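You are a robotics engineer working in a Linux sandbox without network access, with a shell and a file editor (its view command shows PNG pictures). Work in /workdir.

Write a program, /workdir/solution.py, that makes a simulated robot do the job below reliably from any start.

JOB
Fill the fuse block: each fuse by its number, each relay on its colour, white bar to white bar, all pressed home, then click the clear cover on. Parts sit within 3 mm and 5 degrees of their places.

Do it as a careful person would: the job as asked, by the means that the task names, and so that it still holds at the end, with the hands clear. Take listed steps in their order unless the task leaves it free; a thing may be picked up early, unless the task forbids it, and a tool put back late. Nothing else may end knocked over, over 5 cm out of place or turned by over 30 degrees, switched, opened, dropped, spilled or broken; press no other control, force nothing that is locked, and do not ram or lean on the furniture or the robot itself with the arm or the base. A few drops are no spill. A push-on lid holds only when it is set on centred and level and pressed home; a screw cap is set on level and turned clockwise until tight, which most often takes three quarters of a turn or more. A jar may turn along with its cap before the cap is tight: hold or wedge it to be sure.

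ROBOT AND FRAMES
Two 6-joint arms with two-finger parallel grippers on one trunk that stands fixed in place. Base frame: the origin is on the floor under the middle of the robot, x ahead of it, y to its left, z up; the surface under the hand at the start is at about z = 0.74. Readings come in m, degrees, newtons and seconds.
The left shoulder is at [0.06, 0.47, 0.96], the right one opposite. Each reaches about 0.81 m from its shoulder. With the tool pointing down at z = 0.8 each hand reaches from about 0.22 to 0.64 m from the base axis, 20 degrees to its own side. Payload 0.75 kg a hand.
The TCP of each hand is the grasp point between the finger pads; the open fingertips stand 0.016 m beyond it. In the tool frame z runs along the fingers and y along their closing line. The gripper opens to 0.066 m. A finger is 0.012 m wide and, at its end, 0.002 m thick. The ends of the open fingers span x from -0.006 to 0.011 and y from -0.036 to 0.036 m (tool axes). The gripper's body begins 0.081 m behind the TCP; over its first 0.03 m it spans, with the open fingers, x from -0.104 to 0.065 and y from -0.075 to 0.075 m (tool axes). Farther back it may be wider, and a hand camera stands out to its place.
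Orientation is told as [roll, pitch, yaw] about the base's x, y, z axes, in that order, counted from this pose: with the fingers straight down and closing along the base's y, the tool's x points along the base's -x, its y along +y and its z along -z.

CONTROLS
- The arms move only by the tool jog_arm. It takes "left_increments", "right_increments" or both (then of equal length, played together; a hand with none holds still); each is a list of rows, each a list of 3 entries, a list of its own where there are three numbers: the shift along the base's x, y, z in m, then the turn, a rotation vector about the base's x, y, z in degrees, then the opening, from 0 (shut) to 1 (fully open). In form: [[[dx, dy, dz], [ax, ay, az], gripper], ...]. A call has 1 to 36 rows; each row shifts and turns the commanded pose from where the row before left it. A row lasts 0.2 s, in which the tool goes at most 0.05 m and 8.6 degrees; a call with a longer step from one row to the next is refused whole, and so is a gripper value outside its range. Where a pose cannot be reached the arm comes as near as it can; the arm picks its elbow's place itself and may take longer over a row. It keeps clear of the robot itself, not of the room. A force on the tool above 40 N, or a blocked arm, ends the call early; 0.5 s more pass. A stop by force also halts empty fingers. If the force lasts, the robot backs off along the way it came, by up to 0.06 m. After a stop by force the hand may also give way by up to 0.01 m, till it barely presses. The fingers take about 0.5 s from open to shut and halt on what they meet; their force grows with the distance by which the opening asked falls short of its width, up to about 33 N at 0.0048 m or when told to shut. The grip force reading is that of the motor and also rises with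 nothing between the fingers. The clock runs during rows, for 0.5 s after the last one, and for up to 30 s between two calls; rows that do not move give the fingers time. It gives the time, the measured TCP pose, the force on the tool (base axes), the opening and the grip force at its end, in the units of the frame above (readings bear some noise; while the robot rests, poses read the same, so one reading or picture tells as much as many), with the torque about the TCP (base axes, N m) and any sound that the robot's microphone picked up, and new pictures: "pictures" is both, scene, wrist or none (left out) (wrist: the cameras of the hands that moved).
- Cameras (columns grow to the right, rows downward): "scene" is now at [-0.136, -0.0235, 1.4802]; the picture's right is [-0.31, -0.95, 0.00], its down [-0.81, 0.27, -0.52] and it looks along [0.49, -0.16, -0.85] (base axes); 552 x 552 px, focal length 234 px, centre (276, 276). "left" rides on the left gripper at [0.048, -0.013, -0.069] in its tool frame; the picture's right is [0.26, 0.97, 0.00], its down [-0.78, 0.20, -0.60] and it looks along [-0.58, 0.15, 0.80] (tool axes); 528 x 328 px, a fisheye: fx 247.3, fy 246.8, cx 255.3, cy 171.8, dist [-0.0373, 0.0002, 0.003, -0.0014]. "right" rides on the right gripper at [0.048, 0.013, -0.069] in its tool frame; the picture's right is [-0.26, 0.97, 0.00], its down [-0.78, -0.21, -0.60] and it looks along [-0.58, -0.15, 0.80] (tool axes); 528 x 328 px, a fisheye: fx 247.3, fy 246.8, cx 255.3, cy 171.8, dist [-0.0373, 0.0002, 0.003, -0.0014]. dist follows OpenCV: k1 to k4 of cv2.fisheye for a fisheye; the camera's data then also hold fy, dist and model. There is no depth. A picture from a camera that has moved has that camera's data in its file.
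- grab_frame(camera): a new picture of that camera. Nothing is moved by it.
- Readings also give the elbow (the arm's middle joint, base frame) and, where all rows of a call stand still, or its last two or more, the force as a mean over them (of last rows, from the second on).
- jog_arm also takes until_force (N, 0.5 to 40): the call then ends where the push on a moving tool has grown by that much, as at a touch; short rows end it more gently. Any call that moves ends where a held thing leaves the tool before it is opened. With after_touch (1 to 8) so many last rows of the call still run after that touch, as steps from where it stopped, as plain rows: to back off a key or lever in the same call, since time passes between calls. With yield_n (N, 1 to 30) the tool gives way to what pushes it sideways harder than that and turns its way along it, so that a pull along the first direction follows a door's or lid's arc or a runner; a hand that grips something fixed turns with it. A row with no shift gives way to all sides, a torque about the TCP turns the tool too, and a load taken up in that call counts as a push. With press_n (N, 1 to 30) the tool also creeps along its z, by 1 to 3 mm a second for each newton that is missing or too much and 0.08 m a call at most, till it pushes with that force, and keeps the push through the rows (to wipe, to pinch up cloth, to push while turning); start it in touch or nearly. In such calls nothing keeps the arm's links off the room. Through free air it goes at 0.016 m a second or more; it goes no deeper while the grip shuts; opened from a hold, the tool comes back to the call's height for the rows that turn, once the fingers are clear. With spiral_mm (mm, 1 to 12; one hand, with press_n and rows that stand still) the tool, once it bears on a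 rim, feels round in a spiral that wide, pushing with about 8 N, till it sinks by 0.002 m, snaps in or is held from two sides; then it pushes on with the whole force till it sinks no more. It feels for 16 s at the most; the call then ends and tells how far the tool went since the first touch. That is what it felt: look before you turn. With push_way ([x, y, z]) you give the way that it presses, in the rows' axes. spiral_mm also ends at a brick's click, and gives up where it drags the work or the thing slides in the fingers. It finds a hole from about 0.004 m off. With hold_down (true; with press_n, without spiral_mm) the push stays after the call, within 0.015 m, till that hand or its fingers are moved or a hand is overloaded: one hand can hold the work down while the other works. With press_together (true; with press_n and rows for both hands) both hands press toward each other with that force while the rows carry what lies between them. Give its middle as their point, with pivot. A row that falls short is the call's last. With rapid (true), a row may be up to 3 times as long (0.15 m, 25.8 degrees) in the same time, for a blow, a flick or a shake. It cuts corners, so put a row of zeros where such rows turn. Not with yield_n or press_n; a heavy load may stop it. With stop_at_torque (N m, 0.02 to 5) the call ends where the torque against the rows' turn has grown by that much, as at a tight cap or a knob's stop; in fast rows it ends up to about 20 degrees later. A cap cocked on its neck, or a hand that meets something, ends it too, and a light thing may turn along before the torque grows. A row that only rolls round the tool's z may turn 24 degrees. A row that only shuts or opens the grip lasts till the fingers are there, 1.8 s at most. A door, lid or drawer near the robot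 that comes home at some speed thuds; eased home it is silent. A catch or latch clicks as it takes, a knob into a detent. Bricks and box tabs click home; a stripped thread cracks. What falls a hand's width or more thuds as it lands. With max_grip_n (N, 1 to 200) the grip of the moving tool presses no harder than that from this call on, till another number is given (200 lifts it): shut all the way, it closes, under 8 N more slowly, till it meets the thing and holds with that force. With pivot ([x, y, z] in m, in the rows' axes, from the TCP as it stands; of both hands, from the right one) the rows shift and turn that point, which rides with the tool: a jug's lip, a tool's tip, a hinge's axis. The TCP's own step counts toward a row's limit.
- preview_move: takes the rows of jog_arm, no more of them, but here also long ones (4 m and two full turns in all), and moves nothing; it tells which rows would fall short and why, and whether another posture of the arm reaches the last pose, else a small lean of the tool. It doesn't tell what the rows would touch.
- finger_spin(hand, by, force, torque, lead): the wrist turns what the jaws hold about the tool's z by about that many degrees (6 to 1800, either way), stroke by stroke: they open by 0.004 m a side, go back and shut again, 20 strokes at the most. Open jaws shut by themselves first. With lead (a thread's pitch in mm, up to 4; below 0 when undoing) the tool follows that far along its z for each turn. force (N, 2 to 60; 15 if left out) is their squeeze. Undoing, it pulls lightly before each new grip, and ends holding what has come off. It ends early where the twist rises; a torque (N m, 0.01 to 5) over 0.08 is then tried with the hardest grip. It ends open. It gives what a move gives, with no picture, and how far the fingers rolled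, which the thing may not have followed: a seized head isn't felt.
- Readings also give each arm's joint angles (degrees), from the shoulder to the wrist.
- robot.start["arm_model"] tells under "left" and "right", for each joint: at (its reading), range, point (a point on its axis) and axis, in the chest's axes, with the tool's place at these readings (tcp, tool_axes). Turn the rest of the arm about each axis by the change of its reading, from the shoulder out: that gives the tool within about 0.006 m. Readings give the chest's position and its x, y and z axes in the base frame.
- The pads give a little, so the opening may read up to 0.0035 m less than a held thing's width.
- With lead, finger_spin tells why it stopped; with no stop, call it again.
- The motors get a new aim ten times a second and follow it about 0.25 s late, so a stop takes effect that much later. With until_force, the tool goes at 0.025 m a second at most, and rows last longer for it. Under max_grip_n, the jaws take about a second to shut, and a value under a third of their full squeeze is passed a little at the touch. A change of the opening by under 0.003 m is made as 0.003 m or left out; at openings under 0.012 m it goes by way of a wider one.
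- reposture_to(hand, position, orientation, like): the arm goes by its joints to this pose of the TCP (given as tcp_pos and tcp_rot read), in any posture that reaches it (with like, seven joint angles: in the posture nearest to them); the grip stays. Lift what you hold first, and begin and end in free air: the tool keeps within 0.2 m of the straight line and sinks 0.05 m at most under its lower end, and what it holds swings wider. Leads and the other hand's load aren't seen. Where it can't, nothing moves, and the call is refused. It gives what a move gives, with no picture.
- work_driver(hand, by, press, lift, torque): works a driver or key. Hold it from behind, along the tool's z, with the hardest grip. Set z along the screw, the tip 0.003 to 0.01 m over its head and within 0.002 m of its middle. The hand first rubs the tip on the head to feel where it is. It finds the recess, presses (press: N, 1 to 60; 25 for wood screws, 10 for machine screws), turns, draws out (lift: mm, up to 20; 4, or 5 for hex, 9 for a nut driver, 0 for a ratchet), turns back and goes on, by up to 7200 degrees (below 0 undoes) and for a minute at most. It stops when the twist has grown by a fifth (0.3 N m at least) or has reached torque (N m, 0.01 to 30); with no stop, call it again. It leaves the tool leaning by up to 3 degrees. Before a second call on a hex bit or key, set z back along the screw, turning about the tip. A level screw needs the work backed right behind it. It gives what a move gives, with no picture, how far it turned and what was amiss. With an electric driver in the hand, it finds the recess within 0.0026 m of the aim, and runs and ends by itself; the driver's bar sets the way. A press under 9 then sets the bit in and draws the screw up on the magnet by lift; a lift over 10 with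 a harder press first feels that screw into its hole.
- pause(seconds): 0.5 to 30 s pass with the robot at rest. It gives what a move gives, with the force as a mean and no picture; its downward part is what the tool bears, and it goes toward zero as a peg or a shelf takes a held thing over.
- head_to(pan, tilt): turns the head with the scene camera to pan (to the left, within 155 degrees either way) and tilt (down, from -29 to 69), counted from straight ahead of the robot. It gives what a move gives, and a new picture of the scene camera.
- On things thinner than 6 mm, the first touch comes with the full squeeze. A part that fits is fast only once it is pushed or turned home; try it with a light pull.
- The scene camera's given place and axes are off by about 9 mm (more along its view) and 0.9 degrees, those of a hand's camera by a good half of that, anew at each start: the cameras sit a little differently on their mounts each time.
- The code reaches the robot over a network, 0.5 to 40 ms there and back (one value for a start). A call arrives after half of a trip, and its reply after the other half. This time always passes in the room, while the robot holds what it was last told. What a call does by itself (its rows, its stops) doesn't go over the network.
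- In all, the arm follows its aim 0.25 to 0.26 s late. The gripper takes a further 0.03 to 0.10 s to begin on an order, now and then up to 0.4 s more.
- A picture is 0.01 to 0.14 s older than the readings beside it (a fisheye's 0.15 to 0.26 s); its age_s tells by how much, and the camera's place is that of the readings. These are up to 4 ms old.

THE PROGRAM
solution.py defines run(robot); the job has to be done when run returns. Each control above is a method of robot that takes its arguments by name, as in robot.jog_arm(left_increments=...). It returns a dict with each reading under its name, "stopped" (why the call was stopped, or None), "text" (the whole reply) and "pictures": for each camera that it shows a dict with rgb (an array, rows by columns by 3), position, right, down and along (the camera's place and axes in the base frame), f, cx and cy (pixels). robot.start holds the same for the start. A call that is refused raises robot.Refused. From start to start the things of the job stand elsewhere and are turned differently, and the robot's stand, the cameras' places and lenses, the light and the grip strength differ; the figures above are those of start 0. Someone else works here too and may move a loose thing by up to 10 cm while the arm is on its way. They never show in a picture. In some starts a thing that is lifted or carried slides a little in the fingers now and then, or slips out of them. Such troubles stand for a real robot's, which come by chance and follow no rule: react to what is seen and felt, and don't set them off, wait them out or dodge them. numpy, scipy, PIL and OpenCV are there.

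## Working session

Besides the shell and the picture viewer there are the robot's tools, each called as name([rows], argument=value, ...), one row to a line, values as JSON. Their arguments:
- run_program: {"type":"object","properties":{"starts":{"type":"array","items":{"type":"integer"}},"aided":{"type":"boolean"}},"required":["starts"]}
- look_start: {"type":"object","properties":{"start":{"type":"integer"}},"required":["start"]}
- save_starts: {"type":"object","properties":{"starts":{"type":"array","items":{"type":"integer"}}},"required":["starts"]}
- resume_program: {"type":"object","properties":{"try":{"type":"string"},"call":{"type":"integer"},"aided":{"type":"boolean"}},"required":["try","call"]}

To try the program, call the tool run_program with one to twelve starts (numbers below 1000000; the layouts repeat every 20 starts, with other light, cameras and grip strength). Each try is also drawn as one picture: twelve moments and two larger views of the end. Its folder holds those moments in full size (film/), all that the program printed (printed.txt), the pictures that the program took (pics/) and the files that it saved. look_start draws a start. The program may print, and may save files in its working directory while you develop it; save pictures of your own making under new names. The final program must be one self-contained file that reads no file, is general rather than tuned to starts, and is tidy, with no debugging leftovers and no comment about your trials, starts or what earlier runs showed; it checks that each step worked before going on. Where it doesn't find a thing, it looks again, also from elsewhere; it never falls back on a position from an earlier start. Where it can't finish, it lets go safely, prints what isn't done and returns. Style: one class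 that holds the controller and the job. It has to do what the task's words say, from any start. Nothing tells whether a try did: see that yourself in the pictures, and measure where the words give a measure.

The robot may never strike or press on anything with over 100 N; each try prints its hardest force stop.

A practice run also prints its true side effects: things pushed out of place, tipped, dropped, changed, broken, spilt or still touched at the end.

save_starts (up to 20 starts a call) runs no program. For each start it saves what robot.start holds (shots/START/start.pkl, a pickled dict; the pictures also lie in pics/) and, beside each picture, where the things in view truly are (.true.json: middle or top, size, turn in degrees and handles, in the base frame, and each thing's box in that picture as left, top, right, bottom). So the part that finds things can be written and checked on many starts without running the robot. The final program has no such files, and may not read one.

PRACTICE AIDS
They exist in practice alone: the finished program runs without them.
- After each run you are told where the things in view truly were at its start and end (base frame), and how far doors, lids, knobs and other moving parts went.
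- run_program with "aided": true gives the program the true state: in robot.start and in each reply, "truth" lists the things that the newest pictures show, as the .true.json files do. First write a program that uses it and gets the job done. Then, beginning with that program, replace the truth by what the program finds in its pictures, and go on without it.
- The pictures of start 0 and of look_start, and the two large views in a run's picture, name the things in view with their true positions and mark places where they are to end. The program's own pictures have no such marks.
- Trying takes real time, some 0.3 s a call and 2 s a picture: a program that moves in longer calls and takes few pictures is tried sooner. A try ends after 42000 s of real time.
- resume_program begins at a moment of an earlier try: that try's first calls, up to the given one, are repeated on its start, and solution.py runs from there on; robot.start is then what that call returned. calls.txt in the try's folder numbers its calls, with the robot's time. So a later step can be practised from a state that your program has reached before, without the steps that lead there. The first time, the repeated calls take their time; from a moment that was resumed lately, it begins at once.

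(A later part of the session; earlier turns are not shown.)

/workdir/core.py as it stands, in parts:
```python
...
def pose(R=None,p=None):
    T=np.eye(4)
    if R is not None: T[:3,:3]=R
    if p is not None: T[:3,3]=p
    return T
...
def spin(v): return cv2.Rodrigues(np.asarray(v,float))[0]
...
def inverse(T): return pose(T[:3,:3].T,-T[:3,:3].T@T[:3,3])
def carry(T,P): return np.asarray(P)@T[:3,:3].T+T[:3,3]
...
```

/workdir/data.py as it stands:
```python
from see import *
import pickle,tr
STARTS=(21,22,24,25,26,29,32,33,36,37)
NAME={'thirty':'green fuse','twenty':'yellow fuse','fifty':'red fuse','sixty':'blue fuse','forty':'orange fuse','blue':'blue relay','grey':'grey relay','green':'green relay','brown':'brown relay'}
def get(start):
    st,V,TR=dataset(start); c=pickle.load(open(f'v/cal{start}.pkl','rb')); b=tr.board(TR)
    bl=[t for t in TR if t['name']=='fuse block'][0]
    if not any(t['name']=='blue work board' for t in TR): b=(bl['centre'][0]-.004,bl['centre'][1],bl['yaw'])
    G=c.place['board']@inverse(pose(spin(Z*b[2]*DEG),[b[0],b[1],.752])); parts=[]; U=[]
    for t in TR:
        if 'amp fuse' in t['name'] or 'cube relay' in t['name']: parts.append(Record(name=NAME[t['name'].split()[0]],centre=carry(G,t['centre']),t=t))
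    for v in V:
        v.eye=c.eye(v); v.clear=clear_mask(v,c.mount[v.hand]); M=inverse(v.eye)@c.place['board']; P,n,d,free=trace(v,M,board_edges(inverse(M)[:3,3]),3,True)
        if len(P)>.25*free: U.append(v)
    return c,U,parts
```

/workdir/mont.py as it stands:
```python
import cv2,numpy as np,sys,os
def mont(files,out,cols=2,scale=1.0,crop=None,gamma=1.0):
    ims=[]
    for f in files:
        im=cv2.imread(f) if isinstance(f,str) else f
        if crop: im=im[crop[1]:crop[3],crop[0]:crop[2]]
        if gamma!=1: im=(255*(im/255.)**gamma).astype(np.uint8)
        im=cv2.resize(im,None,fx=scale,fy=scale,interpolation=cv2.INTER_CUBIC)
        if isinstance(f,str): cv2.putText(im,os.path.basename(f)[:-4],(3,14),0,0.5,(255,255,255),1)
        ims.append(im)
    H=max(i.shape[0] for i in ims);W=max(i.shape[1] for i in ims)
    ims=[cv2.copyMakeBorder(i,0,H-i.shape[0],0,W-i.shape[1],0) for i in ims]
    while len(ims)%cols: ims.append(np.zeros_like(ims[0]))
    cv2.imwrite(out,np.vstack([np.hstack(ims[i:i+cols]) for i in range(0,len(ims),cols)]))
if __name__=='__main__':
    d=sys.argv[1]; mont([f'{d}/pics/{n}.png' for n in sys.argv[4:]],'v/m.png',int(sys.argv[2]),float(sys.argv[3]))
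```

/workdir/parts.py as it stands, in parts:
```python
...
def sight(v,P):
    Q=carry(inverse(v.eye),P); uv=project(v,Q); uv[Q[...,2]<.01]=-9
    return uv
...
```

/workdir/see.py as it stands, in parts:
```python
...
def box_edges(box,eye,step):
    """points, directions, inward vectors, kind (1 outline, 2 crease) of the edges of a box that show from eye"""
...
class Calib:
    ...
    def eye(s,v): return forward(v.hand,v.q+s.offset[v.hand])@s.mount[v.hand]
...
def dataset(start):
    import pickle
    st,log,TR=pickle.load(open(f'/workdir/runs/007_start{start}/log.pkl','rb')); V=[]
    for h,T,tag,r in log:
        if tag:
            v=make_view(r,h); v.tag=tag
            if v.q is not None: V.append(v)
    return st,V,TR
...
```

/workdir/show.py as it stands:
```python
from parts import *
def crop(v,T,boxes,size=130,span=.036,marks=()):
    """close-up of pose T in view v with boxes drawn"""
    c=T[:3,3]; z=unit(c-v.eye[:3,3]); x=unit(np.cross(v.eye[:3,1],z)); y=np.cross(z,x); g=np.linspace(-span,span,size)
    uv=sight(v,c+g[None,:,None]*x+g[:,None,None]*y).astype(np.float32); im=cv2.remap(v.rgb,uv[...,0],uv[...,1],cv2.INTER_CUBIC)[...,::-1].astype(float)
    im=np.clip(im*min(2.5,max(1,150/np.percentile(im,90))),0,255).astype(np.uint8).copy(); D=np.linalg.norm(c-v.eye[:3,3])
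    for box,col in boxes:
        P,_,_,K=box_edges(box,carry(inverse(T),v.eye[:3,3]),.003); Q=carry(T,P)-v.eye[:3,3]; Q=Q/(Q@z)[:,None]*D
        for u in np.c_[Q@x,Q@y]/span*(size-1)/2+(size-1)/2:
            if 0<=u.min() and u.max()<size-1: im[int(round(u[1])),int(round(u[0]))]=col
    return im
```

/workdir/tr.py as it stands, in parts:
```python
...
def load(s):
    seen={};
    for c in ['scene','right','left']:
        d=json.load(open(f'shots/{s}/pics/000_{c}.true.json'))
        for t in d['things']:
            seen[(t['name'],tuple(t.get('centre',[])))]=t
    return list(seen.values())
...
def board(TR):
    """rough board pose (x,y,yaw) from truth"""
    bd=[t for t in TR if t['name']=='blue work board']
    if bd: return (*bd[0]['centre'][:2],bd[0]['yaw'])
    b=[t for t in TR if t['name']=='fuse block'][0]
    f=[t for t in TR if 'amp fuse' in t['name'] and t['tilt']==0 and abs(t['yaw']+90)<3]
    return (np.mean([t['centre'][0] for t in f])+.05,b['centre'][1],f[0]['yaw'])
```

View /workdir/v/m.png

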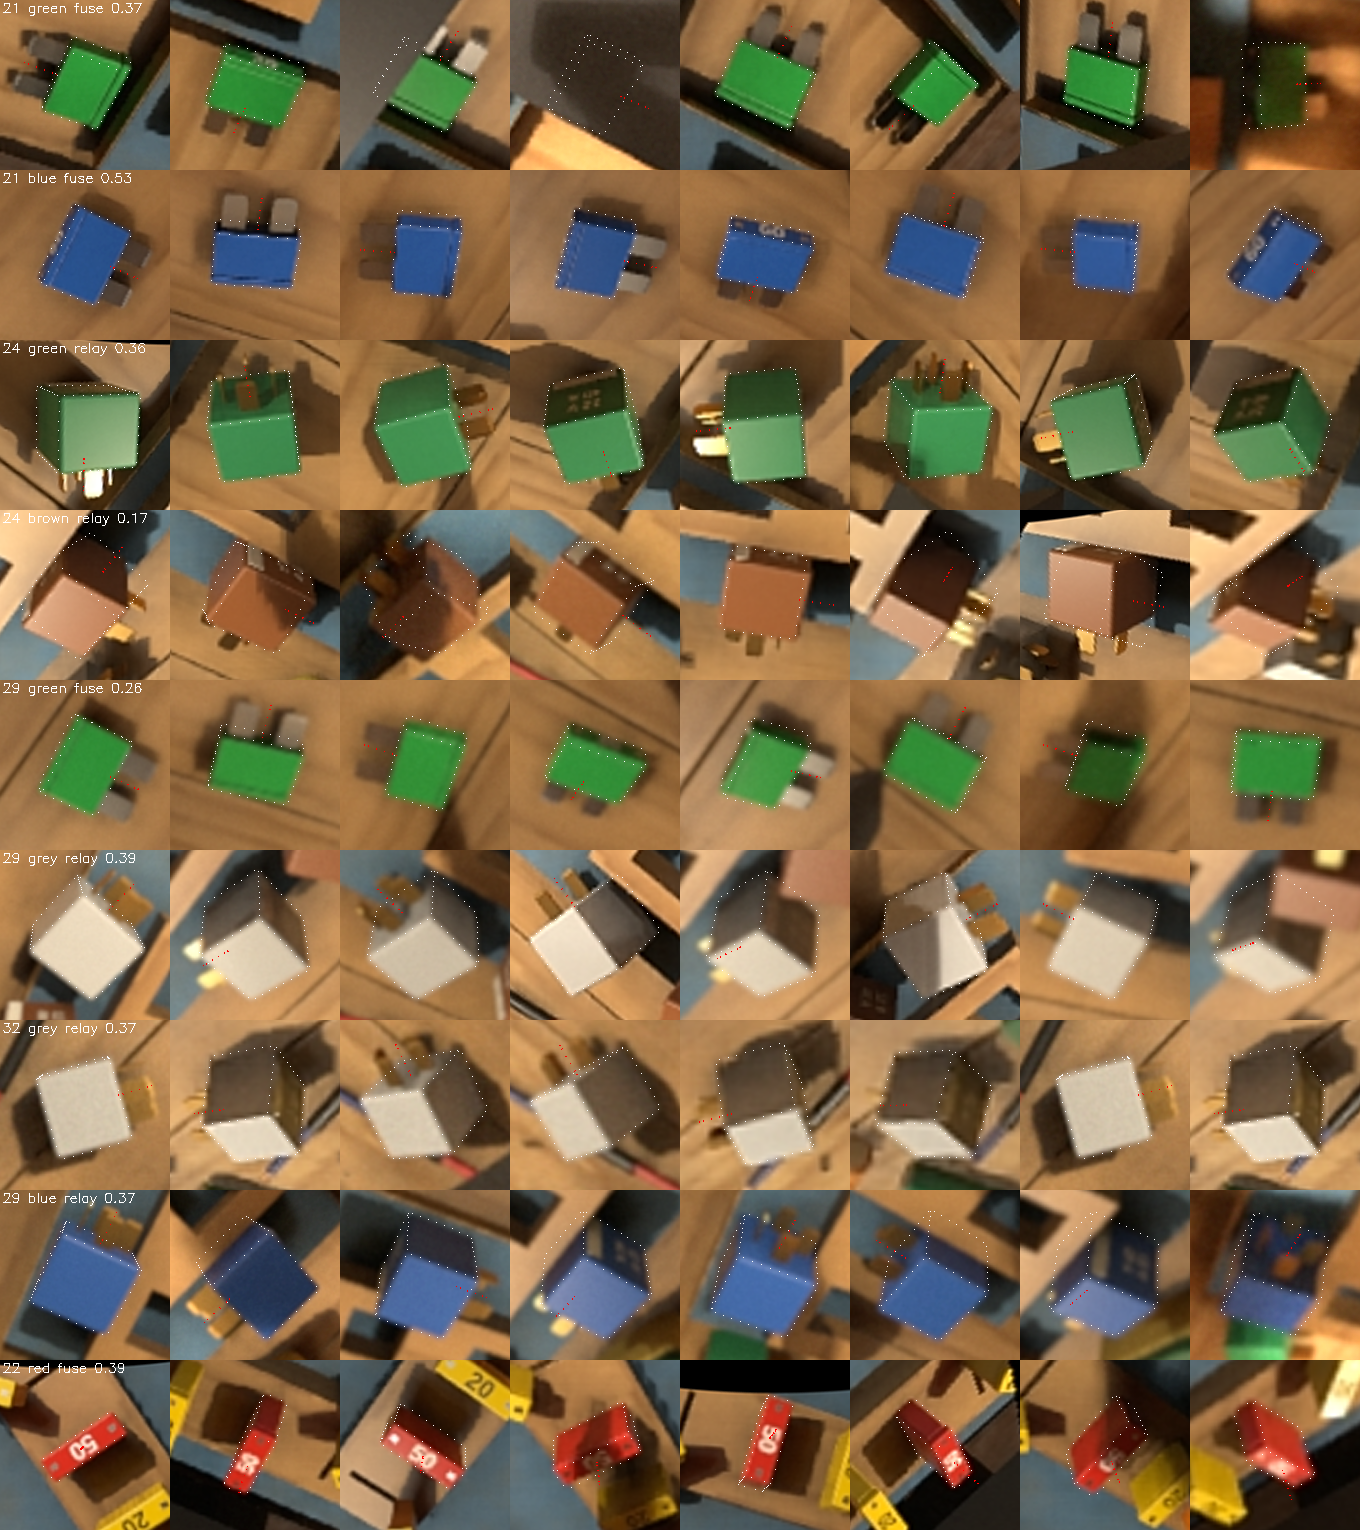

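```bash
cd /workdir
cat > t_cov.py <<'E'
from data import *
from show import *
from mont import mont
ims=[]
for start in (21,24,26,33,37):
    c,V,parts=get(start); st,V0,TR=dataset(start); b=tr.board(TR)
    bl=[t for t in TR if t['name']=='fuse block'][0]
    if not any(t['name']=='blue work board' for t in TR): b=(bl['centre'][0]-.004,bl['centre'][1],bl['yaw'])
    G=c.place['board']@inverse(pose(spin(Z*b[2]*DEG),[b[0],b[1],.752])); t=[t for t in TR if 'cover' in t['name']][0]
    if start==21:
        for u in TR:
            if not('fuse' in u['name'] and 'amp' in u['name'] or 'relay' in u['name']): print({k:v for k,v in u.items() if k not in('box',)})
    T=G@pose(spin(Z*t['yaw']*DEG),t['centre'])
    for v in [v for v in V0 if v.tag=='cover'][:3]:
        v.eye=c.eye(v); im=v.rgb[:,30:490,::-1].copy()
        for box in (np.array([[-.0935,-.0455,-.032],[.0935,.0455,.016]]),np.array([[-.035,-.007,.016],[.035,.007,.032]])):
            P=box_edges(box,carry(inverse(T),v.eye[:3,3]),.008)[0]
            for u in sight(v,carry(T,P)): cv2.circle(im,(int(u[0]-30),int(u[1])),0,(0,0,255))
        ims.append(im)
mont(ims[:12],'v/m.png',3,1.1)
E
time python3 t_cov.py | cut -c1-330
```

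```text
{'name': 'fuse block', 'centre': [0.285, -0.193, 0.769], 'size': [0.22, 0.122, 0.034], 'yaw': -89.0, 'tilt': 0, 'foot_top_z': [0.752, 0.786]}
{'name': 'clear fuse cover', 'centre': [0.285, -0.43, 0.784], 'size': [0.187, 0.091, 0.064], 'yaw': -89.0, 'tilt': 0, 'foot_top_z': [0.752, 0.816], 'handles': [[0.285, -0.43, 0.808]]}
{'name': 'multimeter knob', 'centre': [0.491, -0.3, 0.776], 'handles': [[0.491, -0.3, 0.777]], 'moves': 'turns', 'axis': [0.0, 0.0, -1.0], 'pivot': [0.491, -0.3, 0.768], 'now': 0.0, 'shut_open': [0.0, 120.0]}
{'name': 'sponge', 'centre': [0.465, 0.04, 0.756], 'corners': [[0.514, 0.062, 0.743], [0.426, 0.077, 0.743], [0.416, 0.018, 0.757], [0.504, 0.003, 0.769]], 'top_z': 0.772}
{'name': 'lithium cell', 'centre': [0.452, -0.2, 0.749], 'size': [0.065, 0.018, 0.018], 'yaw': -78.0, 'tilt': 0, 'foot_top_z': [0.74, 0.758]}
{'name': 'multimeter', 'centre': [0.505, -0.305, 0.754], 'size': [0.082, 0.136, 0.028], 'yaw': -90.0, 'tilt': 0, 'foot_top_z': [0.74, 0.768]}
real	0m1.397s
user	0m1.330s
sys	0m0.247s
```

View /workdir/v/m.png

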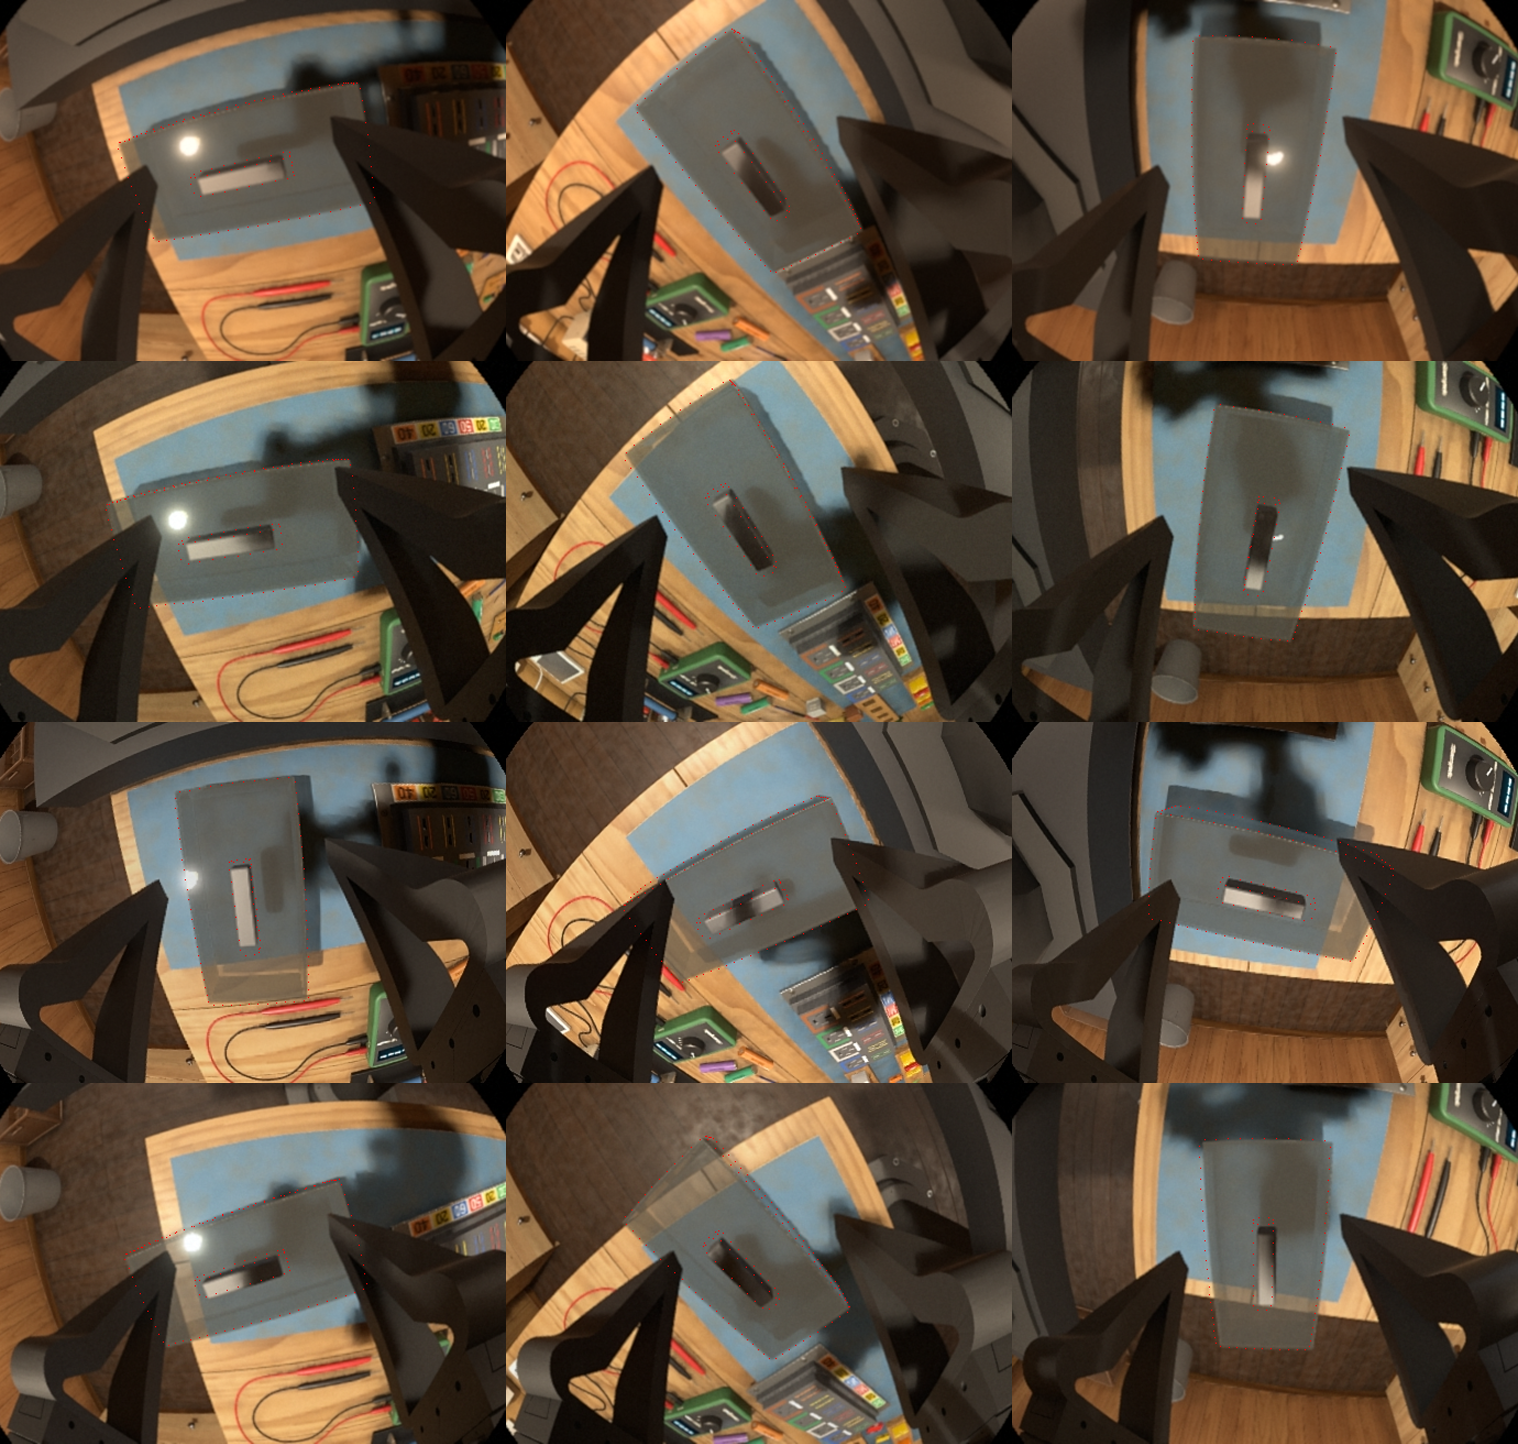

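```bash
cd /workdir && python3 - <<'E'
import tr,numpy as np
from collections import defaultdict
D=defaultdict(list)
for s in range(20):
    T=tr.load(s); b=tr.board(T)
    for t in T:
        if 'fuse' in t['name'] or 'relay' in t['name'] or 'centre' not in t: continue
        D[t['name']].append((s,round(t['centre'][0]-b[0],3),round(t['centre'][1]-b[1],3),t.get('size'),t.get('yaw'),t.get('foot_top_z',t.get('top_z'))))
for k,v in D.items():
    a=np.array([x[1:3] for x in v]); print(k,len(v),a.min(0),a.max(0),v[0][3:])
print([(s,*np.round(tr.board(tr.load(s)),3)) for s in (12,13,17,1,5,11)])
import pickle
for s in range(0,20,2):
    st=pickle.load(open(f'shots/{s}/start.pkl','rb')); print(s,[ (k,st[k]) for k in st if 'head' in k],np.round(st['pictures']['scene']['position'],2),np.round(st['left_tcp_pos'],2),np.round(st['right_tcp_pos'],2))
E
python3 mont.py shots/13 1 1 000_scene; python3 - <<'E'
import cv2,numpy as np
ims=[cv2.resize(cv2.imread(f'/workdir/shots/{s}/pics/000_scene.png')[170:370,130:430],None,fx=1.7,fy=1.7,interpolation=cv2.INTER_CUBIC) for s in (1,5,7,12,13,16)]
cv2.imwrite('/workdir/v/m.png',np.vstack([np.hstack(ims[:3]),np.hstack(ims[3:])]))
E
```

```text
sponge 16 [0.167 0.211] [0.185 0.251] (None, None, 0.772)
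blue work board 18 [0. 0.] [0. 0.] ([0.69, 0.2, 0.026], -89.0, [0.74, 0.766])
spliced wire with shrink sleeve 9 [0.174 0.099] [0.192 0.136] ([0.14, 0.006, 0.006], -76.0, [0.74, 0.746])
lithium cell 19 [ 0.154 -0.029] [0.219 0.022] ([0.065, 0.018, 0.018], -78.0, [0.74, 0.758])
multimeter knob 12 [ 0.193 -0.129] [ 0.211 -0.09 ] (None, None, None)
multimeter 4 [ 0.208 -0.112] [ 0.225 -0.097] ([0.082, 0.136, 0.028], -90.0, [0.74, 0.768])
scrap basin 1 [0.312 0.405] [0.312 0.405] ([0.29, 0.283, 0.103], -90.0, [0.74, 0.843])
[(12, np.float64(0.386), np.float64(-0.221), np.float64(-89.0)), (13, np.float64(0.395), np.float64(-0.108), np.float64(-90.0)), (17, np.float64(0.388), np.float64(-0.111), np.float64(-89.0)), (1, np.float64(0.28), np.float64(-0.193), np.float64(-89.0)), (5, np.float64(0.345), np.float64(-0.31), np.float64(-90.0)), (11, np.float64(0.336), np.float64(-0.121), np.float64(-89.0))]
0 [('head pan, tilt', [-18.3, 58.6])] [-0.14 -0.02  1.48] [0.35 0.04 0.97] [ 0.34 -0.25  1.05]
2 [('head pan, tilt', [-14.8, 51.0])] [-0.13 -0.02  1.49] [0.35 0.04 1.01] [ 0.36 -0.28  1.01]
4 [('head pan, tilt', [-15.4, 60.0])] [-0.14 -0.02  1.48] [0.34 0.1  0.97] [ 0.33 -0.14  1.04]
6 [('head pan, tilt', [-11.7, 64.7])] [-0.14 -0.01  1.47] [0.35 0.04 0.97] [ 0.33 -0.26  1.07]
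8 [('head pan, tilt', [-19.3, 48.8])] [-0.13 -0.03  1.49] [0.35 0.03 0.99] [ 0.33 -0.3   1.08]
10 [('head pan, tilt', [-5.6, 57.7])] [-0.13 -0.01  1.48] [0.31 0.17 1.05] [ 0.34 -0.11  1.01]
12 [('head pan, tilt', [-27.2, 62.1])] [-0.14 -0.03  1.48] [0.28 0.07 1.05] [ 0.32 -0.27  1.06]
14 [('head pan, tilt', [-7.3, 48.3])] [-0.12 -0.01  1.5 ] [0.33 0.13 1.02] [ 0.33 -0.13  1.01]
16 [('head pan, tilt', [-11.3, 59.3])] [-0.13 -0.01  1.48] [0.34 0.11 1.04] [ 0.38 -0.18  0.99]
18 [('head pan, tilt', [-17.0, 66.4])] [-0.15 -0.02  1.47] [0.33 0.12 1.04] [ 0.32 -0.14  1.05]
```

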